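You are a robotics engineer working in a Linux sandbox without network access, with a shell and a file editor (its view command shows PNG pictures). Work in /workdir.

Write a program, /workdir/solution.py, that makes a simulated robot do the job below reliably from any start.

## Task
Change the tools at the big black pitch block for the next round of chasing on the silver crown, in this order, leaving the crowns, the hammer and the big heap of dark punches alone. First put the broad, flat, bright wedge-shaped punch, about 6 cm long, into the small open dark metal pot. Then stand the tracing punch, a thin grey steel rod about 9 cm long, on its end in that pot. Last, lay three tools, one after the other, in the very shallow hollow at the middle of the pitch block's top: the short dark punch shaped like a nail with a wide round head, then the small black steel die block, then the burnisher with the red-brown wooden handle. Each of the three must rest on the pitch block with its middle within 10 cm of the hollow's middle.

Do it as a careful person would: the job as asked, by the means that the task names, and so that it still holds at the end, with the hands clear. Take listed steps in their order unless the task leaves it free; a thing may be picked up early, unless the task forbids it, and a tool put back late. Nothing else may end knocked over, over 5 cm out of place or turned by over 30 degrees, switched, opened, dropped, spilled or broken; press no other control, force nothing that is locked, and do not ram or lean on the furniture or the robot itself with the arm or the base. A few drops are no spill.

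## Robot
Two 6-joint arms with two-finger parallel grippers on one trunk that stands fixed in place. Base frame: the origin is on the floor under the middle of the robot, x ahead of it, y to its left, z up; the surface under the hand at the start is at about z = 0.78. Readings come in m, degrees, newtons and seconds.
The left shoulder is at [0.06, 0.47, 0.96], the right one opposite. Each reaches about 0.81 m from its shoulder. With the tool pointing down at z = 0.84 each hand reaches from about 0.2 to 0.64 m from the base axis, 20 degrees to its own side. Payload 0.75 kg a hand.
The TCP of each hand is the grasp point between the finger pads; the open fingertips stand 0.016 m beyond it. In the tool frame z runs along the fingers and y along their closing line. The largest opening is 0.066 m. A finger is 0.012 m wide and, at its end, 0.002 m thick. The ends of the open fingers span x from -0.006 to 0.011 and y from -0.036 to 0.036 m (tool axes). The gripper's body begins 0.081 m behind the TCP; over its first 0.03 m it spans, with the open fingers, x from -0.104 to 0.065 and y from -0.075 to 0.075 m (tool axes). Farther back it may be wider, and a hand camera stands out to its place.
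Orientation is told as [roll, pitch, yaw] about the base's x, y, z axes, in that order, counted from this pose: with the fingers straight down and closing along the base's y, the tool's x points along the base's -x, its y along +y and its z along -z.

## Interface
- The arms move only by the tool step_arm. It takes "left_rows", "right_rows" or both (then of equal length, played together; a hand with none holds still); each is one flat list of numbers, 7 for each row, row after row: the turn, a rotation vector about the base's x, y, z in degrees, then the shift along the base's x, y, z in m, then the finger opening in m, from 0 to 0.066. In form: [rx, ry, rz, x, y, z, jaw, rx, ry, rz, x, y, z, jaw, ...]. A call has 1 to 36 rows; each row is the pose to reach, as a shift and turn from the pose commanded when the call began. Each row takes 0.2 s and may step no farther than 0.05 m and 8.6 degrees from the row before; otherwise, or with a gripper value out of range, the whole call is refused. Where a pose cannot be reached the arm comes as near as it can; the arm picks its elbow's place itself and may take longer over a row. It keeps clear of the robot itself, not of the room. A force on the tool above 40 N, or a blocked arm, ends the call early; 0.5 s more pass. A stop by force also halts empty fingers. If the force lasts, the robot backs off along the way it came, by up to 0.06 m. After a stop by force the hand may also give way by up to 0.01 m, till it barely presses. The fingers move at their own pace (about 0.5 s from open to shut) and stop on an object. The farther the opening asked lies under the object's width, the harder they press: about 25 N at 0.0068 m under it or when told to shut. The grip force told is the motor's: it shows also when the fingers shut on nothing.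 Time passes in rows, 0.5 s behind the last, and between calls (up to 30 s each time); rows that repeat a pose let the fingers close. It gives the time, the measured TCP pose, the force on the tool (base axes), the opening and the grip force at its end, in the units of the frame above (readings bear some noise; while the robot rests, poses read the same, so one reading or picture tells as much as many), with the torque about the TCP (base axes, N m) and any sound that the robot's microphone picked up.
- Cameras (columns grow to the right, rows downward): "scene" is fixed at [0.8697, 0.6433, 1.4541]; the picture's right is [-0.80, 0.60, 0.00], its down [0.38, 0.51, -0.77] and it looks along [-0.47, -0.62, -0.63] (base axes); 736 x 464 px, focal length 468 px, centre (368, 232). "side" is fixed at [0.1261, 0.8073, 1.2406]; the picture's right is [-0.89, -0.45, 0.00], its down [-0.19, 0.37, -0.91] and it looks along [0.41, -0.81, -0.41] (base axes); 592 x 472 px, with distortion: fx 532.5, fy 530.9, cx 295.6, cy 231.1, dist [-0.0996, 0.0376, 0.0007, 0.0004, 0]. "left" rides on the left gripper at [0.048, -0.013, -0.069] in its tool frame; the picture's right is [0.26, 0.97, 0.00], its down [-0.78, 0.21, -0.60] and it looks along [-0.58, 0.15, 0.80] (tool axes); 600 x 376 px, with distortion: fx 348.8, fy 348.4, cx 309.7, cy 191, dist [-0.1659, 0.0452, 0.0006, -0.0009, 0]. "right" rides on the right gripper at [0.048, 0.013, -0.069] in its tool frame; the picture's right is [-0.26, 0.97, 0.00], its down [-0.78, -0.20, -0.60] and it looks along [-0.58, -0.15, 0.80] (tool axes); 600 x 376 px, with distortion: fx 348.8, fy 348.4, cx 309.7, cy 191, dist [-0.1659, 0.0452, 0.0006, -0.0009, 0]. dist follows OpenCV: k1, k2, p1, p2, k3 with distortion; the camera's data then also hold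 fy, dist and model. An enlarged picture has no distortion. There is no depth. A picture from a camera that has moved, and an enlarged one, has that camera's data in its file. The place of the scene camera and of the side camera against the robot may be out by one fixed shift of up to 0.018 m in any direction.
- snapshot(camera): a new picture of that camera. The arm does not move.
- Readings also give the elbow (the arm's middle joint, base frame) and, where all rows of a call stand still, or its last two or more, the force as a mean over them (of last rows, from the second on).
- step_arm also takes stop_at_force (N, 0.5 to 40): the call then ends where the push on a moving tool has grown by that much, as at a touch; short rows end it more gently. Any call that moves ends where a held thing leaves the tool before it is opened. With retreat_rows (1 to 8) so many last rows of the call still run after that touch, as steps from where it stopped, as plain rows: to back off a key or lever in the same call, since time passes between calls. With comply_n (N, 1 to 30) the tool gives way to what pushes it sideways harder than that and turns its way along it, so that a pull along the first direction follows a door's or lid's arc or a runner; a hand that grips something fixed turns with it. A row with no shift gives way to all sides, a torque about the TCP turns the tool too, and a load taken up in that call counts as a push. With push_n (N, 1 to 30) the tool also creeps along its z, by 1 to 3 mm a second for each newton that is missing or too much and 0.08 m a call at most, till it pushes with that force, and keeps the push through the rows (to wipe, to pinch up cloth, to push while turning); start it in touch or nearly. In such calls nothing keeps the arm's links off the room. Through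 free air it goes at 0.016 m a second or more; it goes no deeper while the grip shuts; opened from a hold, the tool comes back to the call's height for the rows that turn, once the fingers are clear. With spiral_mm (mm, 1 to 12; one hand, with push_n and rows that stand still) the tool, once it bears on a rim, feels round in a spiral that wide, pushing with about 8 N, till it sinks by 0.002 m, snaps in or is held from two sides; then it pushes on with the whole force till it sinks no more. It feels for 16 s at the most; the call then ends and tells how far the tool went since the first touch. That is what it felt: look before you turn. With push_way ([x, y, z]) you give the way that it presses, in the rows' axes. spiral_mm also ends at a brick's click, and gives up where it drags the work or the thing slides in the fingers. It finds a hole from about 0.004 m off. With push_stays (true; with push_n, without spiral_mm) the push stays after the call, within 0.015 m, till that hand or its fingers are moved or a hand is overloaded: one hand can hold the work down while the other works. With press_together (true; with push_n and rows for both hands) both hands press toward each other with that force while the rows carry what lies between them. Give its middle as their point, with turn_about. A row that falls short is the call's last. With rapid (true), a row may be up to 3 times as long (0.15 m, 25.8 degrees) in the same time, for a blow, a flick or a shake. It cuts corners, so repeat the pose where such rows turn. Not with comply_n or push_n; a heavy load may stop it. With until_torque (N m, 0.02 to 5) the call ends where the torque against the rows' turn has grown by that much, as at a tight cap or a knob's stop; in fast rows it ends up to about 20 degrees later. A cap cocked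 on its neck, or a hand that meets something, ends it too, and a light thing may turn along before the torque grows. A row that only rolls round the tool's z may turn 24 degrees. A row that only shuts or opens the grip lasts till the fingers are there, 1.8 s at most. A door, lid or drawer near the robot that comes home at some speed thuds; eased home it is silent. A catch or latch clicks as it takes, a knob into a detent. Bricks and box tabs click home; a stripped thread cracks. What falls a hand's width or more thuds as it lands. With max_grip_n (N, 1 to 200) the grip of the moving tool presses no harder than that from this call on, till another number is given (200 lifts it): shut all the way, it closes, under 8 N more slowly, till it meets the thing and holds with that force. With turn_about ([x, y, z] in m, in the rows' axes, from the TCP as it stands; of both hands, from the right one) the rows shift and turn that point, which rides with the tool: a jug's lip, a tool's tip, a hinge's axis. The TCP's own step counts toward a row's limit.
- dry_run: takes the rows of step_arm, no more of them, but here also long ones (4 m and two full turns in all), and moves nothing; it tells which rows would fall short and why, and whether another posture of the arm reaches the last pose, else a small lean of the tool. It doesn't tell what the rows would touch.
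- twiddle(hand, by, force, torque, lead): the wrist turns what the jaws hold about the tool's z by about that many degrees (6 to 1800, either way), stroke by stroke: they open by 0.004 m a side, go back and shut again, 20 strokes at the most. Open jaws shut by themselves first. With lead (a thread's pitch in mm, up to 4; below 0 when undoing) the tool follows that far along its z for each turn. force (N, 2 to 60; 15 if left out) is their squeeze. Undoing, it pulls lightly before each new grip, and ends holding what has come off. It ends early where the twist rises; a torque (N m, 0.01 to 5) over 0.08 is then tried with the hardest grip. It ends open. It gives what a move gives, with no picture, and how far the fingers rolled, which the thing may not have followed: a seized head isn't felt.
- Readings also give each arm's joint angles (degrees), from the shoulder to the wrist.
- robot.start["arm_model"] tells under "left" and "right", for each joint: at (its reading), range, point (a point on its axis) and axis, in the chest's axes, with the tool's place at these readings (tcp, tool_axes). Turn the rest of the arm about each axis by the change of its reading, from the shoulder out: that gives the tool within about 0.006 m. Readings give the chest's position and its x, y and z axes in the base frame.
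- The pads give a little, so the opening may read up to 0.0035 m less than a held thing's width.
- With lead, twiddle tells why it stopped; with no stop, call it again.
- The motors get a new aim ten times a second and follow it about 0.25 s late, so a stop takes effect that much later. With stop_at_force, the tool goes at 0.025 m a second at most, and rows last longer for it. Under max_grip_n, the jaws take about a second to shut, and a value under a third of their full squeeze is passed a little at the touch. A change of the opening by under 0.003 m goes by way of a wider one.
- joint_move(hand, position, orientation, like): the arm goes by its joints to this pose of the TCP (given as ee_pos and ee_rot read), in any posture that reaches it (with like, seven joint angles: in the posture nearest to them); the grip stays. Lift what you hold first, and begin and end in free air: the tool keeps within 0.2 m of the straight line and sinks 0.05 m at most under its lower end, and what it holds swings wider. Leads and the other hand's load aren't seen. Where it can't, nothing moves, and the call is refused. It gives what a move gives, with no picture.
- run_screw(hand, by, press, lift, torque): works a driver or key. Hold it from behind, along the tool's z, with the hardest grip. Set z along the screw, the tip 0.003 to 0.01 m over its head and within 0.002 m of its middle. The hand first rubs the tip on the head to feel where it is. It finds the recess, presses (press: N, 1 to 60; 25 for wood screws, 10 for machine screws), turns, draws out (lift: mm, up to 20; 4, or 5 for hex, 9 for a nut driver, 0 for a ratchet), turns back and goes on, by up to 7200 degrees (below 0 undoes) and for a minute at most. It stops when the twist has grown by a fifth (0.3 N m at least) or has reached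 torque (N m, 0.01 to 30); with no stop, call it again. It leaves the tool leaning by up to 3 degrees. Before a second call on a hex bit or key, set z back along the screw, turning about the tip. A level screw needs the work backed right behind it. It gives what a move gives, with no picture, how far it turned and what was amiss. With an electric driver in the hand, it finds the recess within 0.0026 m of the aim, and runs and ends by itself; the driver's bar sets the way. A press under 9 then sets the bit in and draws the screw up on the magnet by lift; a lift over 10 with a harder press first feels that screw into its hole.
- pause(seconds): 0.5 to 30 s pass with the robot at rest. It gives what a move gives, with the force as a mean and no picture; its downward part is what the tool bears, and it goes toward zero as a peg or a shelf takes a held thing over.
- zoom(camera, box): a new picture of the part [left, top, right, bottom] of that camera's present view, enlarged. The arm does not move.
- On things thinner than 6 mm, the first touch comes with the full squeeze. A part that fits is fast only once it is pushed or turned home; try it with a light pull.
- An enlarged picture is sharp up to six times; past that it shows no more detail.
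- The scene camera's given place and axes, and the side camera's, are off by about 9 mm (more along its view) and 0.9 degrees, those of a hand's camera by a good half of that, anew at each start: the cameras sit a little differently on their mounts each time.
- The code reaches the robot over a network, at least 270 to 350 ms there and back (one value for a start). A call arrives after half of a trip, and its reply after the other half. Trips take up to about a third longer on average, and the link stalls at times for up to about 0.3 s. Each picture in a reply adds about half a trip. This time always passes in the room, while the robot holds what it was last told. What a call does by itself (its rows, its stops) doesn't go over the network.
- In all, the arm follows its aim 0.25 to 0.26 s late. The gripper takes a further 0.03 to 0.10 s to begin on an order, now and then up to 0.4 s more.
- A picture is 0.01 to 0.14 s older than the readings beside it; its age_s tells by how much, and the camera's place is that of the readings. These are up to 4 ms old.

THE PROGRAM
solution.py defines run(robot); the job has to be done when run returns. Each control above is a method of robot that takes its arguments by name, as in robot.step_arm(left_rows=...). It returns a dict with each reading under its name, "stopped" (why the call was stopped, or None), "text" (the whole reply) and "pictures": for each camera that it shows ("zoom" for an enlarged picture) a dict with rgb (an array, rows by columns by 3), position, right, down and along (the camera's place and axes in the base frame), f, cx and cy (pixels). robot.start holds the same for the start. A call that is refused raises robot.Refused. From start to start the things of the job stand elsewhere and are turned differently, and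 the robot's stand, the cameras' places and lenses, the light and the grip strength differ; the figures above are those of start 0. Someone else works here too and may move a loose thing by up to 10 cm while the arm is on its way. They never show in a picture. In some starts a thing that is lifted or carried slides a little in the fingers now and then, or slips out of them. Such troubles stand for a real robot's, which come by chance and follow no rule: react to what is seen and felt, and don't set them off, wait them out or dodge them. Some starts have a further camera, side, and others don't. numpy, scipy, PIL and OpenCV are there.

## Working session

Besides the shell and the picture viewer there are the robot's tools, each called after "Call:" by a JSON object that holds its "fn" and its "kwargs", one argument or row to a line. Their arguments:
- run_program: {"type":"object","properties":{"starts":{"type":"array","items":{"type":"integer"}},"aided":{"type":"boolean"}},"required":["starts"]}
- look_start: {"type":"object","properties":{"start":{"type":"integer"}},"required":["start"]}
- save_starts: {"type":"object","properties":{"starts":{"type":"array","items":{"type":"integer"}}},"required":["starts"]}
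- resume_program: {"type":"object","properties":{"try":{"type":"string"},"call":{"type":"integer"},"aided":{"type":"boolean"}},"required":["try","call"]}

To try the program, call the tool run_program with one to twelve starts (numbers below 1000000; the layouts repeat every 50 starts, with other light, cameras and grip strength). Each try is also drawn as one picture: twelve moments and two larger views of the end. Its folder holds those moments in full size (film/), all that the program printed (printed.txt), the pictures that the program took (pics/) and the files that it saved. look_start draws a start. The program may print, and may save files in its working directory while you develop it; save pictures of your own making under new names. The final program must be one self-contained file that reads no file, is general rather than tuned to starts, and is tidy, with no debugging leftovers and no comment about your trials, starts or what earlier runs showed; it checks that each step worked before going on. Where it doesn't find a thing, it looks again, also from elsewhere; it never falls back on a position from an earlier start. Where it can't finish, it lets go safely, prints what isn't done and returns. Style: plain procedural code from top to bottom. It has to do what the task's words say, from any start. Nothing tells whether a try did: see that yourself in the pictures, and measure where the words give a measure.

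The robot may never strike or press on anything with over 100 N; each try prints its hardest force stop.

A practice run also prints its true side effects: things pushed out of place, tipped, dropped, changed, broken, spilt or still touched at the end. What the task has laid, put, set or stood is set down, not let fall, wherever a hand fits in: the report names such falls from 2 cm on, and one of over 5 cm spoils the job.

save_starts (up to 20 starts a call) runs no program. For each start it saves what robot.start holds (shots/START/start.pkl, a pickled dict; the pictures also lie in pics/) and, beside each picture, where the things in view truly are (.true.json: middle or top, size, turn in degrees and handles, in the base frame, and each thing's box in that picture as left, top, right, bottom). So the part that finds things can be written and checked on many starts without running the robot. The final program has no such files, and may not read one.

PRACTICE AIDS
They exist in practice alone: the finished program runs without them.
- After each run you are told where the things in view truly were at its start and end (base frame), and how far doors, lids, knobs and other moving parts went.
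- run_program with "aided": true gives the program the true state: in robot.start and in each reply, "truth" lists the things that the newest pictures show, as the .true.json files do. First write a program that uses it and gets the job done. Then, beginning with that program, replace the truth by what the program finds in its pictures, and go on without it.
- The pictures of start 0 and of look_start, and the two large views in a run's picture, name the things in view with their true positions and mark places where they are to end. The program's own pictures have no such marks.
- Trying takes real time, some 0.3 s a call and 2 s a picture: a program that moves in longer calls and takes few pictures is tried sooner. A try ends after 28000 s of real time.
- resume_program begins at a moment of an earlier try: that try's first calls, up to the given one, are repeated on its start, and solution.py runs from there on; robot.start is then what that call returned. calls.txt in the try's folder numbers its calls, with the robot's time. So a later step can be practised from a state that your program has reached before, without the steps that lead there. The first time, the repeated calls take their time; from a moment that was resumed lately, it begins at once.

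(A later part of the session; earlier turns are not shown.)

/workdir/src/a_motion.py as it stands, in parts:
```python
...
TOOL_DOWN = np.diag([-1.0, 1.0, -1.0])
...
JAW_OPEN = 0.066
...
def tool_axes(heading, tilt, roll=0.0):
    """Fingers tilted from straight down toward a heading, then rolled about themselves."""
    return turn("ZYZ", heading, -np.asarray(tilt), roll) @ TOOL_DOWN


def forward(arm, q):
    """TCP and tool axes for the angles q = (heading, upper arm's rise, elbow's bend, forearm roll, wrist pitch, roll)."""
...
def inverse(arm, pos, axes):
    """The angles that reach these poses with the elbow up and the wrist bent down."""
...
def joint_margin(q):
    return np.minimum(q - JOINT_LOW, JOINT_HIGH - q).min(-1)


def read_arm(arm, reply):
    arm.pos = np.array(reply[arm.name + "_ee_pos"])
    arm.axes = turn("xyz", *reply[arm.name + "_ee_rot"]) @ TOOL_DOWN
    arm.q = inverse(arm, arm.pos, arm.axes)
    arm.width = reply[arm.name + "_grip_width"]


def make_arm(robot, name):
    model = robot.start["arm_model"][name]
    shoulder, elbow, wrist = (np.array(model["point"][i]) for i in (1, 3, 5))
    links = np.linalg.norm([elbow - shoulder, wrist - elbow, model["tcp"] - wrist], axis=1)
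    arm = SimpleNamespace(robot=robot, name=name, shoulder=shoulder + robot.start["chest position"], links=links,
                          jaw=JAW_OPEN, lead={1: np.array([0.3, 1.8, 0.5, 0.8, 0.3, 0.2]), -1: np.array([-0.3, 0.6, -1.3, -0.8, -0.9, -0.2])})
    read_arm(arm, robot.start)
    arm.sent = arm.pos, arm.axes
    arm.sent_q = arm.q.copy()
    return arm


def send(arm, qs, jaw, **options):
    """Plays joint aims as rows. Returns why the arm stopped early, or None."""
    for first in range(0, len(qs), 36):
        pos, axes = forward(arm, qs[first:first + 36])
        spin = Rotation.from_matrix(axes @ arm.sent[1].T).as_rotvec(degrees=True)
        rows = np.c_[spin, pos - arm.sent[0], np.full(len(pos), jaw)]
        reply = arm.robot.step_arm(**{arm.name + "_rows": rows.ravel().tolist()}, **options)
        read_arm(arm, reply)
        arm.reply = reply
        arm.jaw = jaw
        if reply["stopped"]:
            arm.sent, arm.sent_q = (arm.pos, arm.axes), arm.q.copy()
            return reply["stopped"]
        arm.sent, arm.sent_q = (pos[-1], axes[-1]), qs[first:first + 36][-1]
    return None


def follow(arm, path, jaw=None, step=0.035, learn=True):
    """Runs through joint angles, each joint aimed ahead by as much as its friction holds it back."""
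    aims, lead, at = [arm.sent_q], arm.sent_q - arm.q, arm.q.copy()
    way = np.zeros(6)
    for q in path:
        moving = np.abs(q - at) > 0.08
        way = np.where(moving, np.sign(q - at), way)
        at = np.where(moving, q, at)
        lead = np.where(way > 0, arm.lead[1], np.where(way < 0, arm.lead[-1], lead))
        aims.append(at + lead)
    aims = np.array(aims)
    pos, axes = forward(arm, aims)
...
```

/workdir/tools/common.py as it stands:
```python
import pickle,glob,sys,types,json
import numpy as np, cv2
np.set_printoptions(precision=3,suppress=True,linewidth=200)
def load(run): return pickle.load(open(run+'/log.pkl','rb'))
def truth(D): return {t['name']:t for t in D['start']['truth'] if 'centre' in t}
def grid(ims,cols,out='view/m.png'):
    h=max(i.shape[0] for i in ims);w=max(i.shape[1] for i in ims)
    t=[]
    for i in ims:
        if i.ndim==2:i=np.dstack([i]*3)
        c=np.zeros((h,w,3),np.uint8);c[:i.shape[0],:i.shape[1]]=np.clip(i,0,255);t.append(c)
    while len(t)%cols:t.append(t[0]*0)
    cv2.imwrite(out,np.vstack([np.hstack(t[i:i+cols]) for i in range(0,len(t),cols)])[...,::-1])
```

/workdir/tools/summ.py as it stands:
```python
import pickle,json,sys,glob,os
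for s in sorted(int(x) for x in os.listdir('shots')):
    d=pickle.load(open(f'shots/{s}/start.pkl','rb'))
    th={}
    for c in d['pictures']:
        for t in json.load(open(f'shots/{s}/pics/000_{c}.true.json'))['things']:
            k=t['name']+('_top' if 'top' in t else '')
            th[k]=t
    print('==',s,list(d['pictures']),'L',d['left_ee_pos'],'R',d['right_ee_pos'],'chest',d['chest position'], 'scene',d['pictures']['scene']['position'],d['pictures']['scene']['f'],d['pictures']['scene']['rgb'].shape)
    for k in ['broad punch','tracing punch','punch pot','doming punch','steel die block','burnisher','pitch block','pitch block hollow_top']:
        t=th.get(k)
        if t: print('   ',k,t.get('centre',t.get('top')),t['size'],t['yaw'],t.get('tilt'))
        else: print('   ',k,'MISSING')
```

Call:
{"fn": "run_program", "kwargs": {
  "starts": [0,1,2,7],
  "aided": true
}}

```text
start 0: the program ran to its end; ended at 104 s after 53 calls; force stops 0; side effects: none; picture: runs/006_start0/film.png
truly, at the start (base frame, m): broad punch middle [0.48, 0.08, 0.854], turned -90.0 degrees; punch pot middle [0.586, 0.401, 0.807], turned 0.0 degrees; tracing punch middle [0.44, -0.04, 0.854], turned -90.0 degrees; punch pot top [0.586, 0.401, 0.784], turned 0.0 degrees; doming punch middle [0.51, 0.427, 0.785], turned 22.0 degrees; pitch block hollow top [0.555, 0.022, 0.842], turned 90.0 degrees; steel die block middle [0.343, 0.358, 0.788], turned -91.0 degrees; burnisher middle [0.491, -0.498, 0.788], turned -105.0 degrees; pitch block middle [0.518, 0.023, 0.819], turned 90.0 degrees; middle left upper drawer middle [0.477, -0.175, 0.637], slid to 0.0 (shut 0.0, open 0.34); far left upper drawer middle [0.477, 0.395, 0.637], slid to 0.0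 (shut 0.0, open 0.34); scale tare button middle [0.594, 0.535, 0.799], slid to -0.0 (shut 0.0, open 0.002)
truly, at the end (base frame, m): broad punch middle [0.48, 0.08, 0.854], turned -90.0 degrees; punch pot middle [0.586, 0.401, 0.807], turned 0.0 degrees; tracing punch middle [0.44, -0.04, 0.854], turned -90.0 degrees; punch pot top [0.586, 0.401, 0.784], turned 0.0 degrees; doming punch middle [0.51, 0.427, 0.785], turned 22.0 degrees; pitch block hollow top [0.555, 0.022, 0.842], turned 90.0 degrees; steel die block middle [0.343, 0.358, 0.788], turned -91.0 degrees; burnisher middle [0.491, -0.498, 0.788], turned -105.0 degrees; scale tare button middle [0.594, 0.535, 0.799], slid to -0.0 (shut 0.0, open 0.002); scale middle [0.68, 0.59, 0.789], turned -90.0 degrees; finished hollow crown middle [0.88, 0.36, 0.841], turned -90.0 degrees; felt buff middle [0.86, 0.475, 0.797], turned -20.0 degrees; far left upper drawer middle [0.477, 0.395, 0.637], slid to 0.0 (shut 0.0, open 0.34); polish tin lid middle [0.9, 0.59, 0.808], turned -90.0 degrees; polish tin middle [0.9, 0.59, 0.795], turned -90.0 degrees; silver crown middle [0.93, 0.16, 0.853], turned -90.0 degrees
truly, parts that move: middle left upper drawer slides from 0 (shut) to 340 (open) mm: 0 at the start, 0 to 0 on the way, 0 at the end; far left upper drawer slides from 0 (shut) to 340 (open) mm: 0 at the start, 0 to 0 on the way, 0 at the end; scale tare button slides from 0 (shut) to 2 (open) mm: -0 at the start, -0 to -0 on the way, -0 at the end; far left lower drawer slides from 0 (shut) to 340 (open) mm: 0 at the start, 0 to 0 on the way, 0 at the end

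start 1: the program ran to its end; ended at 106 s after 53 calls; force stops 0; side effects: none; picture: runs/006_start1/film.png
truly, at the start (base frame, m): broad punch middle [0.48, 0.08, 0.854], turned -90.0 degrees; punch pot middle [0.633, 0.37, 0.807], turned -151.0 degrees; tracing punch middle [0.44, -0.04, 0.854], turned -90.0 degrees; punch pot top [0.633, 0.37, 0.784], turned -151.0 degrees; doming punch middle [0.45, 0.31, 0.785], turned -28.0 degrees; pitch block hollow top [0.555, 0.022, 0.842], turned 90.0 degrees; steel die block middle [0.395, 0.421, 0.788], turned 27.0 degrees; burnisher middle [0.487, -0.424, 0.788], turned 178.0 degrees; pitch block middle [0.518, 0.023, 0.819], turned 90.0 degrees; silver offcut middle [0.544, 0.055, 0.843], turned 90.0 degrees
truly, at the end (base frame, m): broad punch middle [0.48, 0.08, 0.854], turned -90.0 degrees; punch pot middle [0.633, 0.37, 0.807], turned -151.0 degrees; tracing punch middle [0.44, -0.04, 0.854], turned -90.0 degrees; punch pot top [0.633, 0.37, 0.784], turned -151.0 degrees; doming punch middle [0.45, 0.31, 0.785], turned -28.0 degrees; pitch block hollow top [0.555, 0.022, 0.842], turned 90.0 degrees; steel die block middle [0.395, 0.421, 0.788], turned 27.0 degrees; burnisher middle [0.487, -0.424, 0.788], turned 178.0 degrees; scale tare button middle [0.594, 0.535, 0.799], slid to -0.0 (shut 0.0, open 0.002); scale middle [0.68, 0.59, 0.789], turned -90.0 degrees; finished hollow crown middle [0.88, 0.36, 0.841], turned -90.0 degrees; felt buff middle [0.86, 0.475, 0.797], turned -20.0 degrees; polish tin lid middle [0.9, 0.59, 0.808], turned -90.0 degrees; polish tin middle [0.9, 0.59, 0.795], turned -90.0 degrees; silver crown middle [0.93, 0.16, 0.853], turned -90.0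 degrees; pitch block middle [0.518, 0.023, 0.819], turned 90.0 degrees
truly, parts that move: scale tare button slides from 0 (shut) to 2 (open) mm: -0 at the start, -0 to -0 on the way, -0 at the end

start 2: the program ran to its end; ended at 106 s after 53 calls; force stops 0; side effects: none; picture: runs/006_start2/film.png
truly, at the start (base frame, m): broad punch middle [0.48, 0.03, 0.854], turned -90.0 degrees; punch pot middle [0.752, 0.311, 0.807], turned 152.0 degrees; tracing punch middle [0.44, -0.09, 0.854], turned -90.0 degrees; punch pot top [0.752, 0.311, 0.784], turned 152.0 degrees; doming punch middle [0.428, 0.357, 0.785], turned -106.0 degrees; pitch block hollow top [0.555, -0.028, 0.842], turned 90.0 degrees; steel die block middle [0.353, 0.272, 0.788], turned 26.0 degrees; burnisher middle [0.488, -0.557, 0.788], turned -123.0 degrees; pitch block middle [0.518, -0.027, 0.819], turned 90.0 degrees; silver offcut middle [0.544, 0.005, 0.843], turned 90.0 degrees; scale tare button middle [0.594, 0.485, 0.799], slid to -0.0 (shut 0.0, open 0.002); far left upper drawer middle [0.477, 0.345, 0.637], slid to 0.0 (shut 0.0, open 0.34)
truly, at the end (base frame, m): broad punch middle [0.48, 0.03, 0.854], turned -90.0 degrees; punch pot middle [0.752, 0.311, 0.807], turned 152.0 degrees; tracing punch middle [0.44, -0.09, 0.854], turned -90.0 degrees; punch pot top [0.752, 0.311, 0.784], turned 152.0 degrees; doming punch middle [0.428, 0.357, 0.785], turned -106.0 degrees; pitch block hollow top [0.555, -0.028, 0.842], turned 90.0 degrees; steel die block middle [0.353, 0.272, 0.788], turned 26.0 degrees; burnisher middle [0.488, -0.557, 0.788], turned -123.0 degrees; scale tare button middle [0.594, 0.485, 0.799], slid to -0.0 (shut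 0.0, open 0.002); scale middle [0.68, 0.54, 0.789], turned -90.0 degrees; felt buff middle [0.86, 0.425, 0.797], turned -20.0 degrees; finished hollow crown middle [0.88, 0.31, 0.841], turned -90.0 degrees; polish tin lid middle [0.9, 0.54, 0.808], turned -90.0 degrees; far left upper drawer middle [0.477, 0.345, 0.637], slid to 0.0 (shut 0.0, open 0.34); polish tin middle [0.9, 0.54, 0.795], turned -90.0 degrees; scrap tin lid middle [1.03, 0.43, 0.838], turned -90.0 degrees
truly, parts that move: scale tare button slides from 0 (shut) to 2 (open) mm: -0 at the start, -0 to -0 on the way, -0 at the end; far left upper drawer slides from 0 (shut) to 340 (open) mm: 0 at the start, 0 to 0 on the way, 0 at the end; middle left upper drawer slides from 0 (shut) to 340 (open) mm: 0 at the start, 0 to 0 on the way, 0 at the end; far left lower drawer slides from 0 (shut) to 340 (open) mm: 0 at the start, 0 to 0 on the way, 0 at the end

start 7: the program ran to its end; ended at 109 s after 53 calls; force stops 0; side effects: none; picture: runs/006_start7/film.png
truly, at the start (base frame, m): broad punch middle [0.48, 0.13, 0.854], turned -90.0 degrees; punch pot middle [0.76, 0.397, 0.807], turned 105.0 degrees; tracing punch middle [0.44, 0.01, 0.854], turned -90.0 degrees; punch pot top [0.76, 0.397, 0.784], turned 105.0 degrees; doming punch middle [0.532, 0.448, 0.785], turned 94.0 degrees; pitch block hollow top [0.555, 0.072, 0.842], turned 90.0 degrees; steel die block middle [0.397, 0.409, 0.788], turned 1.0 degrees; burnisher middle [0.508, -0.485, 0.788], turned -66.0 degrees; pitch block middle [0.518, 0.073, 0.819], turned 90.0 degrees
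truly, at the end (base frame, m): broad punch middle [0.48, 0.13, 0.854], turned -90.0 degrees; punch pot middle [0.76, 0.397, 0.807], turned 105.0 degrees; tracing punch middle [0.44, 0.01, 0.854], turned -90.0 degrees; punch pot top [0.76, 0.397, 0.784], turned 105.0 degrees; doming punch middle [0.532, 0.448, 0.785], turned 94.0 degrees; pitch block hollow top [0.555, 0.072, 0.842], turned 90.0 degrees; steel die block middle [0.397, 0.409, 0.788], turned 1.0 degrees; burnisher middle [0.508, -0.485, 0.788], turned -66.0 degrees; scale tare button middle [0.594, 0.585, 0.799], slid to -0.0 (shut 0.0, open 0.002); finished hollow crown middle [0.88, 0.41, 0.841], turned -90.0 degrees; scale middle [0.68, 0.64, 0.789], turned -90.0 degrees; felt buff middle [0.86, 0.525, 0.797], turned -20.0 degrees; far left upper drawer middle [0.477, 0.445, 0.637], slid to 0.0 (shut 0.0, open 0.34); pitch block middle [0.518, 0.073, 0.819], turned 90.0 degrees; silver crown middle [0.93, 0.21, 0.853], turned -90.0 degrees; polish tin lid middle [0.9, 0.64, 0.808], turned -90.0 degrees
truly, parts that move: far left upper drawer slides from 0 (shut) to 340 (open) mm: 0 at the start, 0 to 0 on the way, 0 at the end; scale tare button slides from 0 (shut) to 2 (open) mm: -0 at the start, -0 to -0 on the way, -0 at the end; far left lower drawer slides from 0 (shut) to 340 (open) mm: 0 at the start, 0 to 0 on the way, 0 at the end
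```

```bash
cd /workdir; cat > tools/an13.py <<'E'
import sys;sys.path.insert(0,'tools')
from common import *
np.set_printoptions(precision=2)
exec(open('src/a_motion.py').read())
for run in sorted(glob.glob('runs/006_start*')):
    L=pickle.load(open(run+'/fric.pkl','rb'));print(run)
    for i in range(0,len(L),9):
        B=L[i:i+9];lead=np.array([b[2]-b[4] for b in B])
        print(B[0][0][0],B[0][4].round(0),'up',lead[[1,7]].mean(0),'upsmall',lead[[2,8]].mean(0),'down',lead[[3,4]].mean(0),'dsmall',lead[[5,6]].mean(0))
E
python tools/an13.py
```

```text
runs/006_start0
r [10. 72. 95. -2. 50. 12.] up [ 0.09  1.91 -0.03  0.15  0.15  0.15] upsmall [ 0.24  1.91 -0.07 -0.    0.28  0.39] down [-0.12  0.08 -0.86  0.04 -0.31 -0.09] dsmall [-0.14  0.31 -0.51 -0.03 -0.4  -0.3 ]
l [-14.  89. 117.   1.  54.   6.] up [ 0.1   1.52 -0.03  0.11  0.34  0.25] upsmall [0.03 1.49 0.04 0.22 0.28 0.08] down [-0.04 -0.14 -0.74 -0.23 -0.41 -0.06] dsmall [-0.11 -0.04 -0.65 -0.11 -0.18  0.01]
l [-39.  43.  52. -10.  48.  22.] up [ 0.11  2.72 -0.51  0.09  0.51  0.03] upsmall [ 0.18  2.82 -0.45 -0.13  0.06  0.18] down [-0.06  0.62 -0.48 -0.2  -0.3   0.08] dsmall [-0.09  0.45 -0.62 -0.26 -0.41  0.04]
l [-29.  54.  74. -42.  58.  82.] up [ 0.12  2.53  0.01 -0.2   0.18  0.19] upsmall [ 0.08  2.5  -0.15  0.08  0.23  0.01] down [-0.19  0.26 -0.82 -0.3  -0.3  -0.32] dsmall [-0.12  0.31 -0.55 -0.39 -0.4  -0.12]
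l [  -1.   61.   79.  -31.   39. -101.] up [ 0.2   2.42 -0.12  0.08  0.25  0.2 ] upsmall [ 0.14  2.41 -0.06 -0.3  -0.06  0.45] down [-0.13  0.09 -0.86 -0.32 -0.22  0.17] dsmall [-0.11  0.19 -0.72 -0.38 -0.38  0.15]
runs/006_start1
r [10. 72. 95. -2. 50. 12.] up [ 0.23  1.97 -0.2  -0.06  0.32  0.27] upsmall [ 0.17  2.01 -0.09  0.13  0.34  0.1 ] down [-0.09  0.13 -0.82 -0.18 -0.17  0.13] dsmall [-0.1   0.13 -0.64 -0.38 -0.42  0.07]
l [-14.  89. 117.   1.  54.   6.] up [0.14 1.39 0.15 0.2  0.08 0.09] upsmall [ 0.12  1.26 -0.01 -0.02  0.23  0.26] down [-0.19  0.2  -0.68 -0.1  -0.29 -0.2 ] dsmall [-0.09  0.21 -0.73 -0.26 -0.29 -0.13]
l [-39.  42.  51. -10.  48.  22.] up [ 0.1   2.73 -0.07 -0.03  0.11  0.15] upsmall [ 0.14  2.67 -0.16  0.17  0.28 -0.  ] down [-0.11  0.32 -1.04 -0.23 -0.04 -0.05] dsmall [-0.02  0.46 -0.75 -0.57 -0.4   0.3 ]
l [-29.  54.  75. -42.  57.  82.] up [0.13 2.47 0.21 0.03 0.07 0.14] upsmall [ 0.15  2.42  0.14 -0.11  0.17  0.03] down [-0.16  0.32 -0.94 -0.32 -0.29 -0.25] dsmall [-0.08  0.33 -0.78 -0.65 -0.42  0.17]
l [  -1.   61.   79.  -31.   39. -101.] up [0.1  2.37 0.06 0.22 0.08 0.02] upsmall [ 0.04  2.35  0.07  0.24 -0.03 -0.26] down [-0.22  0.48 -0.63 -0.08 -0.65 -0.18] dsmall [-0.16  0.35 -0.78 -0.37 -0.3   0.18]
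runs/006_start2
r [10. 72. 95. -2. 50. 12.] up [0.12 1.99 0.03 0.2  0.16 0.15] upsmall [ 0.09  1.84 -0.13  0.01  0.27  0.34] down [-0.03  0.28 -0.72 -0.36 -0.26  0.17] dsmall [-0.12  0.18 -0.76 -0.02 -0.07 -0.26]
l [-15.  89. 117.   1.  54.   6.] up [ 0.07  1.29 -0.07  0.18  0.24  0.23] upsmall [-0.    1.25 -0.16  0.28  0.3  -0.33] down [-0.09  0.31 -0.51 -0.24 -0.19 -0.01] dsmall [-0.13  0.06 -0.73  0.05 -0.1  -0.22]
l [-38.  42.  51. -11.  48.  22.] up [ 0.23  2.85 -0.05 -0.02  0.14  0.33] upsmall [ 0.18  2.69 -0.36  0.18  0.28  0.08] down [-0.09  0.42 -0.76 -0.18 -0.28 -0.16] dsmall [-0.18  0.38 -0.73 -0.16 -0.45 -0.26]
l [-29.  54.  75. -42.  57.  83.] up [ 0.19  2.49  0.09 -0.1   0.2   0.08] upsmall [ 0.1   2.39 -0.22  0.1   0.28 -0.08] down [-0.25  0.41 -0.69 -0.33 -0.43 -0.29] dsmall [-0.14  0.26 -0.73 -0.23  0.04 -0.42]
l [  -1.   61.   79.  -31.   38. -101.] up [ 0.37  2.29 -0.08 -0.3   0.25  0.37] upsmall [ 0.21  2.35 -0.15 -0.16  0.06  0.35] down [-0.24  0.38 -0.87  0.07 -0.29 -0.28] dsmall [-0.2   0.36 -0.63 -0.21 -0.47 -0.08]
runs/006_start7
r [10. 72. 95. -1. 50. 11.] up [0.27 2.05 0.02 0.11 0.2  0.26] upsmall [ 0.17  2.17  0.07  0.07 -0.02  0.16] down [-0.06  0.11 -0.67 -0.3  -0.44  0.02] dsmall [ 0.01  0.23 -0.61 -0.26 -0.23  0.32]
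l [-15.  89. 117.   1.  54.   6.] up [ 0.26  1.58 -0.07  0.05  0.65  0.45] upsmall [ 0.23  1.45 -0.11 -0.05  0.17  0.13] down [-0.06 -0.25 -1.07 -0.17 -0.29 -0.07] dsmall [-0.19  0.03 -0.76  0.   -0.26 -0.29]
l [-38.  43.  51. -11.  48.  22.] up [ 0.04  3.    0.18  0.2   0.11 -0.09] upsmall [ 0.04  2.82 -0.13  0.27  0.16 -0.18] down [-0.26  0.37 -0.75 -0.28 -0.69 -0.29] dsmall [-0.1   0.32 -0.91 -0.27 -0.15 -0.15]
l [-29.  54.  74. -42.  57.  82.] up [ 0.17  2.37 -0.19 -0.17  0.48  0.12] upsmall [ 0.13  2.58  0.01 -0.13  0.08  0.1 ] down [-0.21  0.29 -0.85 -0.21 -0.28 -0.28] dsmall [-0.19  0.19 -0.85 -0.39 -0.42  0.02]
l [  -1.   61.   79.  -31.   39. -100.] up [ 0.15  2.3  -0.16  0.46  0.25 -0.3 ] upsmall [-0.04  2.43 -0.09 -0.09 -0.24  0.09] down [-0.13 -0.01 -1.27 -0.22  0.02 -0.05] dsmall [-0.15  0.18 -0.94 -0.04 -0.21 -0.19]
```

```bash
cd /workdir; python - <<'E'
s=open('src/a_motion.py').read()
i=s.index('def make_arm')
s=s[:i]+'''def make_arm(robot, name):
    model = robot.start["arm_model"][name]
    shoulder, elbow, wrist = (np.array(model["point"][i]) for i in (1, 3, 5))
    links = np.linalg.norm([elbow - shoulder, wrist - elbow, model["tcp"] - wrist], axis=1)
    arm = SimpleNamespace(robot=robot, name=name, shoulder=shoulder + robot.start["chest position"], links=links, jaw=JAW_OPEN)
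    read_arm(arm, robot.start)
    command_present_pose(arm)
    return arm


def command_present_pose(arm):
    """Rows count from the pose last commanded, so that pose has to be a known one."""
    arm.sent = arm.q.copy()
    angles = Rotation.from_matrix(arm.axes @ TOOL_DOWN).as_euler("xyz", degrees=True)
    read_arm(arm, arm.robot.joint_move(hand=arm.name, position=arm.pos.tolist(), orientation=angles.tolist()))


def send(arm, qs, jaw):
    """Plays joint aims as rows. Returns why the arm stopped early, or None."""
    for first in range(0, len(qs), 36):
        part = qs[first:first + 36]
        (pos, axes), (from_pos, from_axes) = forward(arm, part), forward(arm, arm.sent)
        spin = Rotation.from_matrix(axes @ from_axes.T).as_rotvec(degrees=True)
        rows = np.c_[spin, pos - from_pos, np.full(len(pos), jaw)]
        reply = arm.robot.step_arm(**{arm.name + "_rows": rows.ravel().tolist()})
        read_arm(arm, reply)
        arm.reply = reply
        arm.jaw, arm.sent = jaw, part[-1]
        if reply["stopped"]:
            arm.sent = arm.q.copy()
            return reply["stopped"]
    return None


def friction_lead(arm, q, way):
    """How far each joint's aim must lie ahead of it for it to move the given way, in degrees."""
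    reach = np.linalg.norm((forward(arm, q)[0] - arm.shoulder)[:2])
    return np.where(way > 0, [0.14, 0.05 + 4.3 * reach, -0.08, 0.1, 0.2, 0.15], [-0.14, reach - 0.25, -0.75, -0.22, -0.3, -0.1])


def follow(arm, path, jaw=None, step=0.035, trim=0.0):
    """Runs through joint angles in rows of at most one step, making up for the joints' friction."""
    aims, at = [arm.sent], arm.q.copy()
    for q in path:
        moving = np.abs(q - at) > 0.1
        aims.append(np.where(moving, q + friction_lead(arm, q, q - at) + trim, aims[-1]))
        at = np.where(moving, q, at)
    aims = np.array(aims)
    pos, axes = forward(arm, aims)
    spin = np.degrees(Rotation.from_matrix(axes[1:] @ np.swapaxes(axes[:-1], 1, 2)).magnitude())
    cost = np.max([np.linalg.norm(np.diff(pos, axis=0), axis=1) / step, spin / 7.0, np.abs(np.diff(aims, axis=0)).max(1) / 9.0], 0)
    time = np.r_[0, np.cumsum(cost + 1e-6)]
    ticks = np.linspace(0, time[-1], int(time[-1]) + 2)[1:]
    rows = np.array([np.interp(ticks, time, aims[:, j]) for j in range(6)]).T
    return send(arm, np.r_[rows, rows[-1:]], arm.jaw if jaw is None else jaw)


def line(arm, pos, axes):
    """Joint angles along the straight way from where the tool is to a pose."""
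    share = np.linspace(0, 1, 13)[1:, None]
    spin = Rotation.from_matrix(axes @ arm.axes.T).as_rotvec()
    return inverse(arm, arm.pos + share * (pos - arm.pos), Rotation.from_rotvec(share * spin).as_matrix() @ arm.axes)
'''
open('src/a_motion.py','w').write(s)
E
cat > exp/e3.py <<'E'
import pickle
def run(robot):
    np.set_printoptions(precision=1,suppress=True,linewidth=200)
    L,Rr=make_arm(robot,'left'),make_arm(robot,'right')
    log=[]
    def goj(arm,p,R,jaw=None):
        q=inverse(arm,np.array(p),R)
        s=np.linspace(0,1,25)[1:,None]
        follow(arm,arm.q+s*(q-arm.q),jaw)
    C=np.array([.0075,0,.016])
    def probe(A,xy,R,z0,z1,show=False):
        off=R@C
        follow(A,line(A,np.array([*xy,z0+.015])-off,R),0.0)
        T=[]
        for z in np.arange(z0,z1,-0.003):
            st=follow(A,[inverse(A,np.array([*xy,z])-off,R)],step=0.01)
            tip=A.pos+A.axes@C;T.append(np.r_[z,tip])
            if show: print('  %.3f'%z,(tip-[*xy,z])*1000,A.reply['left_ft_force'],st)
            if tip[2]-z>(0.012 if show else 0.0065): break
        log.append((xy,np.array(T)))
        follow(A,line(A,np.array([*xy,0.875 if z0>.83 else .82])-off,R))
    goj(Rr,[0.35,-0.42,1.05],tool_axes(0,0))
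    for xy,R in (([.40,.5],tool_axes(0,0.1)),([.45,.5],tool_axes(0,35))):
        goj(L,[*xy,.88],R,0.0);probe(L,xy,R,.80,.76,True)
    goj(L,[.42,.45,1.0],tool_axes(0,20))
    hol=np.array([t['top'] for t in robot.start['truth'] if t['name']=='pitch block hollow'][0])
    R=tool_axes(-43,40)
    goj(L,hol+[0,.1,.1],R)
    for dx in (-.035,-.01,.015,.04,.065):
        for dy in (.09,.065,.04,.015,-.01,-.035,-.06,-.085):
            xy=hol[:2]+[dx,dy]
            if np.hypot(dx+.011,dy-.033)<.02 or joint_margin(inverse(L,np.array([*xy,.87])-R@C,R))<0: continue
            probe(L,xy,R,.862,.825,dx==.015 and dy==.015)
    pickle.dump((hol,log),open('probe.pkl','wb'))
    pickle.dump(robot.snapshot(camera='scene')['pictures']['scene'],open('sc.pkl','wb'))
E
cat src/a_motion.py exp/e3.py > solution.py; grep -l "0.505, 0.072" shots/*/pics/000_scene.true.json; python tools/summ.py | grep hollow | cat -n
```

```text
     1	    pitch block hollow_top [0.555, 0.022, 0.842] [0.14, 0.06] 90.0 None
     2	    pitch block hollow_top [0.555, 0.022, 0.842] [0.14, 0.06] 90.0 None
     3	    pitch block hollow_top [0.555, -0.028, 0.842] [0.14, 0.06] 90.0 None
     4	    pitch block hollow_top [0.555, -0.028, 0.842] [0.14, 0.06] 90.0 None
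     5	    pitch block hollow_top [0.555, -0.028, 0.842] [0.14, 0.06] 90.0 None
     6	    pitch block hollow_top [0.505, 0.022, 0.842] [0.14, 0.06] 90.0 None
     7	    pitch block hollow_top [0.555, -0.028, 0.842] [0.14, 0.06] 90.0 None
     8	    pitch block hollow_top [0.555, 0.072, 0.842] [0.14, 0.06] 90.0 None
     9	    pitch block hollow_top [0.555, 0.022, 0.842] [0.14, 0.06] 90.0 None
    10	    pitch block hollow_top [0.605, -0.028, 0.842] [0.14, 0.06] 90.0 None
    11	    pitch block hollow_top [0.555, 0.022, 0.842] [0.14, 0.06] 90.0 None
    12	    pitch block hollow_top [0.555, 0.022, 0.842] [0.14, 0.06] 90.0 None
    13	    pitch block hollow_top [0.505, 0.022, 0.842] [0.14, 0.06] 90.0 None
    14	    pitch block hollow_top [0.555, -0.028, 0.842] [0.14, 0.06] 90.0 None
    15	    pitch block hollow_top [0.555, 0.022, 0.842] [0.14, 0.06] 90.0 None
    16	    pitch block hollow_top [0.555, 0.072, 0.842] [0.14, 0.06] 90.0 None
    17	    pitch block hollow_top [0.555, -0.028, 0.842] [0.14, 0.06] 90.0 None
    18	    pitch block hollow_top [0.555, -0.028, 0.842] [0.14, 0.06] 90.0 None
    19	    pitch block hollow_top [0.605, 0.022, 0.842] [0.14, 0.06] 90.0 None
    20	    pitch block hollow_top [0.555, 0.022, 0.842] [0.14, 0.06] 90.0 None
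```

Call:
{"fn": "run_program", "kwargs": {
  "starts": [7],
  "aided": true
}}

```text
start 7: the program ran to its end; ended at 280 s after 186 calls; force stops 1, the hardest at 43 N; side effects: none; picture: runs/007_start7/film.png
truly, at the start (base frame, m): broad punch middle [0.48, 0.13, 0.854], turned -90.0 degrees; punch pot middle [0.76, 0.397, 0.807], turned 105.0 degrees; tracing punch middle [0.44, 0.01, 0.854], turned -90.0 degrees; punch pot top [0.76, 0.397, 0.784], turned 105.0 degrees; doming punch middle [0.532, 0.448, 0.785], turned 94.0 degrees; pitch block hollow top [0.555, 0.072, 0.842], turned 90.0 degrees; steel die block middle [0.397, 0.409, 0.788], turned 1.0 degrees; burnisher middle [0.508, -0.485, 0.788], turned -66.0 degrees; pitch block middle [0.518, 0.073, 0.819], turned 90.0 degrees
truly, at the end (base frame, m): broad punch middle [0.48, 0.13, 0.854], turned -90.0 degrees; punch pot middle [0.76, 0.397, 0.807], turned 105.0 degrees; tracing punch middle [0.44, 0.01, 0.854], turned -90.0 degrees; punch pot top [0.76, 0.397, 0.784], turned 105.0 degrees; doming punch middle [0.532, 0.448, 0.785], turned 94.0 degrees; pitch block hollow top [0.555, 0.072, 0.842], turned 90.0 degrees; steel die block middle [0.397, 0.409, 0.788], turned 1.0 degrees; burnisher middle [0.508, -0.485, 0.788], turned -66.0 degrees; pitch block middle [0.518, 0.073, 0.819], turned 90.0 degrees; silver crown middle [0.93, 0.21, 0.853], turned -90.0 degrees; chasing hammer middle [0.955, -0.187, 0.791], turned -90.0 degrees; silver offering plate middle [0.93, 0.21, 0.788], turned -90.0 degrees
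truly, parts that move: scale tare button slides from 0 (shut) to 2 (open) mm: -0 at the start, -0 to -0 on the way, -0 at the end; far left upper drawer slides from 0 (shut) to 340 (open) mm: 0 at the start, 0 to 0 on the way, 0 at the end; far left lower drawer slides from 0 (shut) to 340 (open) mm: 0 at the start, 0 to 0 on the way, 0 at the end
  0.800 [ 1.8 -0.7  2.3] [3.3, 0.4, 7.7] None
  0.797 [ 1.6 -0.7  2.7] [3.7, -0.6, 6.2] None
  0.794 [ 1.8 -0.5  2.7] [4.3, 0.7, 7.3] None
  0.791 [ 1.6 -0.3  2.6] [3.1, -1.1, 6.3] None
  0.788 [ 2.3 -0.2  1. ] [3.8, -0.2, 6.5] None
  0.785 [ 2.1 -0.2  0.5] [2.8, -0.7, 6.7] None
  0.782 [2.3 1.  0.5] [3.5, 0.5, 7.0] None
  0.779 [ 2.6 -0.2  1.5] [4.7, 1.8, 6.4] None
  0.776 [2.5 0.  3.8] [-0.2, 1.0, 15.5] None
  0.773 [2.7 0.1 6.5] [-4.4, 0.7, 23.9] None
  0.770 [2.8 0.2 9.4] [-6.6, 1.2, 32.6] None
  0.767 [ 2.8 -2.3 12.9] [0.1, -1.3, 4.7] stopped in row 2 (left hand): the force on the tool passed its limit at 43 N (the readings are from after the stop); the commanded pose is now the measured one
  0.800 [6.  3.3 6.2] [0.0, -1.4, 3.9] None
  0.797 [6.1 3.3 5.6] [3.4, -1.3, 5.9] None
  0.794 [5.4 3.2 6.1] [4.2, -1.9, 6.3] None
  0.791 [5.  3.  5.5] [4.2, -0.9, 5.3] None
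  0.788 [4.4 3.1 5. ] [1.0, -1.0, 6.5] None
  0.785 [4.5 2.9 5.7] [2.6, -0.4, 6.0] None
  0.782 [3.9 1.7 5.6] [4.1, -2.5, 6.0] None
  0.779 [3.5 3.  5. ] [0.4, 0.0, 6.7] None
  0.776 [4.2 2.3 4.8] [-0.1, -1.1, 6.0] None
  0.773 [4.6 2.2 6.7] [-4.9, 0.9, 12.3] None
  0.770 [4.9 2.4 9.4] [-8.5, -0.7, 21.0] None
  0.767 [ 5.1  2.3 12.2] [-14.1, -2.2, 28.8] None
  0.862 [3.3 0.5 5.1] [-10.5, 7.7, 3.8] None
  0.859 [ 2.8 -0.8  7.1] [2.2, -3.0, 3.8] None
  0.856 [2.8 0.5 5.8] [6.4, -3.5, 5.9] None
  0.853 [0.8 1.7 4.1] [-3.1, 2.9, 4.0] None
  0.850 [0.8 1.  3.8] [-14.5, 8.9, 2.6] None
  0.847 [0.8 0.4 4.2] [-14.3, 9.2, 4.0] None
  0.844 [1.4 0.5 3. ] [-16.2, 10.2, 1.3] None
  0.841 [3.9 0.2 6.1] [-11.5, 8.5, 4.0] None
  0.838 [2.6 0.6 6.6] [4.0, -1.9, 6.7] None
  0.835 [2.9 0.6 9.5] [-3.1, 3.5, 5.4] None
  0.832 [ 3.1  0.5 12.5] [-7.2, 4.8, 7.5] None
```

```bash
cd /workdir; d=$(ls -d runs/*_start7 | tail -1); cat $d/printed.txt; python - <<E
import pickle,numpy as np
hol,log=pickle.load(open('$d/probe.pkl','rb'))
np.set_printoptions(precision=1,suppress=True,linewidth=200)
for xy,T in log[2:]:
    print((np.array(xy)-hol[:2])*1000,'z',(T[-1,3]*1000).round(1),'xyerr',(T[-1,1:3]-xy)*1000,'lag',(T[:,3]-T[:,0])*1000)
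E
```

```text
  0.800 [ 1.8 -0.7  2.3] [3.3, 0.4, 7.7] None
  0.797 [ 1.6 -0.7  2.7] [3.7, -0.6, 6.2] None
  0.794 [ 1.8 -0.5  2.7] [4.3, 0.7, 7.3] None
  0.791 [ 1.6 -0.3  2.6] [3.1, -1.1, 6.3] None
  0.788 [ 2.3 -0.2  1. ] [3.8, -0.2, 6.5] None
  0.785 [ 2.1 -0.2  0.5] [2.8, -0.7, 6.7] None
  0.782 [2.3 1.  0.5] [3.5, 0.5, 7.0] None
  0.779 [ 2.6 -0.2  1.5] [4.7, 1.8, 6.4] None
  0.776 [2.5 0.  3.8] [-0.2, 1.0, 15.5] None
  0.773 [2.7 0.1 6.5] [-4.4, 0.7, 23.9] None
  0.770 [2.8 0.2 9.4] [-6.6, 1.2, 32.6] None
  0.767 [ 2.8 -2.3 12.9] [0.1, -1.3, 4.7] stopped in row 2 (left hand): the force on the tool passed its limit at 43 N (the readings are from after the stop); the commanded pose is now the measured one
  0.800 [6.  3.3 6.2] [0.0, -1.4, 3.9] None
  0.797 [6.1 3.3 5.6] [3.4, -1.3, 5.9] None
  0.794 [5.4 3.2 6.1] [4.2, -1.9, 6.3] None
  0.791 [5.  3.  5.5] [4.2, -0.9, 5.3] None
  0.788 [4.4 3.1 5. ] [1.0, -1.0, 6.5] None
  0.785 [4.5 2.9 5.7] [2.6, -0.4, 6.0] None
  0.782 [3.9 1.7 5.6] [4.1, -2.5, 6.0] None
  0.779 [3.5 3.  5. ] [0.4, 0.0, 6.7] None
  0.776 [4.2 2.3 4.8] [-0.1, -1.1, 6.0] None
  0.773 [4.6 2.2 6.7] [-4.9, 0.9, 12.3] None
  0.770 [4.9 2.4 9.4] [-8.5, -0.7, 21.0] None
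  0.767 [ 5.1  2.3 12.2] [-14.1, -2.2, 28.8] None
  0.862 [3.3 0.5 5.1] [-10.5, 7.7, 3.8] None
  0.859 [ 2.8 -0.8  7.1] [2.2, -3.0, 3.8] None
  0.856 [2.8 0.5 5.8] [6.4, -3.5, 5.9] None
  0.853 [0.8 1.7 4.1] [-3.1, 2.9, 4.0] None
  0.850 [0.8 1.  3.8] [-14.5, 8.9, 2.6] None
  0.847 [0.8 0.4 4.2] [-14.3, 9.2, 4.0] None
  0.844 [1.4 0.5 3. ] [-16.2, 10.2, 1.3] None
  0.841 [3.9 0.2 6.1] [-11.5, 8.5, 4.0] None
  0.838 [2.6 0.6 6.6] [4.0, -1.9, 6.7] None
  0.835 [2.9 0.6 9.5] [-3.1, 3.5, 5.4] None
  0.832 [ 3.1  0.5 12.5] [-7.2, 4.8, 7.5] None
[-35.  90.] z 869.3 xyerr [5.9 1.7] lag [7.3]
[-35.  65.] z 869.5 xyerr [4.7 2.3] lag [7.5]
[-35.  40.] z 873.2 xyerr [ 6.  -1.2] lag [11.2]
[-35.  15.] z 870.1 xyerr [3.8 2.1] lag [8.1]
[-35. -10.] z 870.2 xyerr [3.3 0.9] lag [8.2]
[-35. -35.] z 868.9 xyerr [2.5 0.3] lag [6.9]
[-35. -60.] z 869.1 xyerr [4.3 2.1] lag [7.1]
[-35. -85.] z 874.8 xyerr [ 6.  -2.9] lag [12.8]
[-10.  90.] z 862.7 xyerr [2.8 1.4] lag [6.  4.4 6.7]
[-10.  65.] z 868.9 xyerr [4.7 0.5] lag [6.9]
[-10. -10.] z 871.0 xyerr [6.3 1.8] lag [9.]
[-10. -35.] z 869.8 xyerr [5.5 1.6] lag [7.8]
[-10. -60.] z 870.2 xyerr [4.7 0.1] lag [8.2]
[-10. -85.] z 870.0 xyerr [4.3 0.6] lag [8.]
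[15. 90.] z 870.3 xyerr [4.6 1.6] lag [8.3]
[15. 65.] z 869.9 xyerr [5.2 0.9] lag [7.9]
[15. 40.] z 868.8 xyerr [4.5 0.9] lag [6.8]
[15. 15.] z 844.5 xyerr [3.1 0.5] lag [ 5.1  7.1  5.8  4.1  3.8  4.2  3.   6.1  6.6  9.5 12.5]
[ 15. -10.] z 871.2 xyerr [ 3.3 -0.3] lag [9.2]
[ 15. -35.] z 871.4 xyerr [5.  0.3] lag [9.4]
[ 15. -60.] z 871.5 xyerr [ 4.6 -0.5] lag [9.5]
[ 15. -85.] z 860.4 xyerr [ 3.2 -0.2] lag [6.  0.3 3.8 7.4]
[40. 90.] z 846.0 xyerr [4.6 0.5] lag [5.5 3.8 3.6 4.2 5.  6.1 5.  6.2 8. ]
[40. 65.] z 859.5 xyerr [4.4 0.7] lag [5.7 5.2 5.5 6.5]
[40. 40.] z 872.5 xyerr [ 5.2 -0.5] lag [10.5]
[40. 15.] z 872.1 xyerr [6.6 0.5] lag [10.1]
[ 40. -10.] z 869.1 xyerr [2.3 0.5] lag [7.1]
[ 40. -35.] z 871.7 xyerr [4.7 0.5] lag [9.7]
[ 40. -60.] z 872.4 xyerr [5.6 0.5] lag [10.4]
[ 40. -85.] z 863.3 xyerr [4.3 1.9] lag [6.4 3.8 7.3]
[65. 90.] z 860.1 xyerr [5.3 1.1] lag [6.  4.3 4.1 7.1]
[65. 65.] z 846.7 xyerr [4.8 0.7] lag [6.2 5.2 5.4 4.1 4.  5.6 6.3 6.  8.7]
[65. 40.] z 874.6 xyerr [5.7 0.7] lag [12.6]
[65. 15.] z 868.7 xyerr [3.2 0.8] lag [6.7]
[ 65. -10.] z 868.8 xyerr [3.  0.9] lag [6.8]
[ 65. -35.] z 869.5 xyerr [4.5 1.4] lag [7.5]
[ 65. -60.] z 871.1 xyerr [5.2 1. ] lag [9.1]
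```

```bash
cd /workdir; python - <<'E'
s=open('src/a_motion.py').read()
s=s.replace('''            arm.sent = arm.q.copy()
            return reply["stopped"]''','''            command_present_pose(arm)
            return reply["stopped"]''')
s=s.replace('''    arm.width = reply[arm.name + "_grip_width"]''','''    arm.width = reply[arm.name + "_grip_width"]
    arm.push = reply[arm.name + "_ft_force"][2]''')
open('src/a_motion.py','w').write(s)
s=open('exp/e3.py').read()
s=s.replace('''tip=A.pos+A.axes@C;T.append(np.r_[z,tip])''','''tip=A.pos+A.axes@C;T.append(np.r_[z,tip,A.push,A.sent-A.q,inverse(A,np.array([*xy,z])-off,R),A.q])''')
s=s.replace('''if tip[2]-z>(0.012 if show else 0.0065): break''','''B=np.array(T)
            if len(T)>2 and (tip[2]-z-np.median((B[:,3]-B[:,0])[:-2])>0.006 or A.push-np.median(B[:-2,4])>9): break''')
s=s.replace('probe(L,xy,R,.862,.825,dx==.015 and dy==.015)','probe(L,xy,R,.865,.825)')
open('exp/e3.py','w').write(s)
E
cat src/a_motion.py exp/e3.py > solution.py
```

```text
(no output)
```

Call:
{"fn": "run_program", "kwargs": {
  "starts": [7],
  "aided": true
}}

```text
start 7: the program ran to its end; ended at 674 s after 488 calls; force stops 0; side effects: none; picture: runs/008_start7/film.png
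truly, at the start (base frame, m): broad punch middle [0.48, 0.13, 0.854], turned -90.0 degrees; punch pot middle [0.76, 0.397, 0.807], turned 105.0 degrees; tracing punch middle [0.44, 0.01, 0.854], turned -90.0 degrees; punch pot top [0.76, 0.397, 0.784], turned 105.0 degrees; doming punch middle [0.532, 0.448, 0.785], turned 94.0 degrees; pitch block hollow top [0.555, 0.072, 0.842], turned 90.0 degrees; steel die block middle [0.397, 0.409, 0.788], turned 1.0 degrees; burnisher middle [0.508, -0.485, 0.788], turned -66.0 degrees; pitch block middle [0.518, 0.073, 0.819], turned 90.0 degrees
truly, at the end (base frame, m): broad punch middle [0.48, 0.13, 0.854], turned -90.0 degrees; punch pot middle [0.76, 0.397, 0.807], turned 105.0 degrees; tracing punch middle [0.44, 0.01, 0.854], turned -90.0 degrees; punch pot top [0.76, 0.397, 0.784], turned 105.0 degrees; doming punch middle [0.532, 0.448, 0.785], turned 94.0 degrees; pitch block hollow top [0.555, 0.072, 0.842], turned 90.0 degrees; steel die block middle [0.397, 0.409, 0.788], turned 1.0 degrees; burnisher middle [0.508, -0.485, 0.788], turned -66.0 degrees; pitch block middle [0.518, 0.073, 0.819], turned 90.0 degrees; silver crown middle [0.93, 0.21, 0.853], turned -90.0 degrees; chasing hammer middle [0.955, -0.187, 0.791], turned -90.0 degrees; silver offering plate middle [0.93, 0.21, 0.788], turned -90.0 degrees
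truly, parts that move: scale tare button slides from 0 (shut) to 2 (open) mm: -0 at the start, -0 to -0 on the way, -0 at the end; far left upper drawer slides from 0 (shut) to 340 (open) mm: 0 at the start, 0 to 0 on the way, 0 at the end; far left lower drawer slides from 0 (shut) to 340 (open) mm: 0 at the start, 0 to 0 on the way, 0 at the end
  0.800 [ 1.7 -0.7  2.3] [3.5, 0.4, 7.7] None
  0.797 [ 1.5 -0.7  2.6] [3.3, -0.7, 6.1] None
  0.794 [ 1.6 -0.5  2.7] [4.4, 0.7, 7.3] None
  0.791 [ 1.4 -0.3  2.5] [3.1, -1.1, 6.3] None
  0.788 [ 2.1 -0.2  1. ] [3.7, -0.2, 6.5] None
  0.785 [ 2.  -0.2  0.5] [3.1, -0.7, 6.7] None
  0.782 [2.1 1.  0.9] [4.1, 0.6, 6.9] None
  0.779 [2.5 0.  1.1] [4.6, 2.7, 8.4] None
  0.776 [2.6 0.1 3.9] [2.3, 1.7, 16.0] None
  0.800 [1.9 0.8 2.2] [3.1, -2.5, 3.0] None
  0.797 [ 1.5 -0.4  1.9] [1.6, -1.6, 3.8] None
  0.794 [ 1.1 -0.6  0.2] [-1.1, -3.3, 5.4] None
  0.791 [0.7 0.6 1. ] [-1.0, -2.4, 5.5] None
  0.788 [2.  0.9 1.4] [2.7, -1.5, 5.1] None
  0.785 [2.1 0.1 1. ] [4.1, -1.7, 6.0] None
  0.782 [ 1.5 -0.   1.4] [3.3, -0.6, 4.8] None
  0.779 [ 1.  -0.   1.4] [1.8, -0.5, 6.6] None
  0.776 [ 1.3 -0.1  3.7] [-6.3, -1.4, 15.5] None
```

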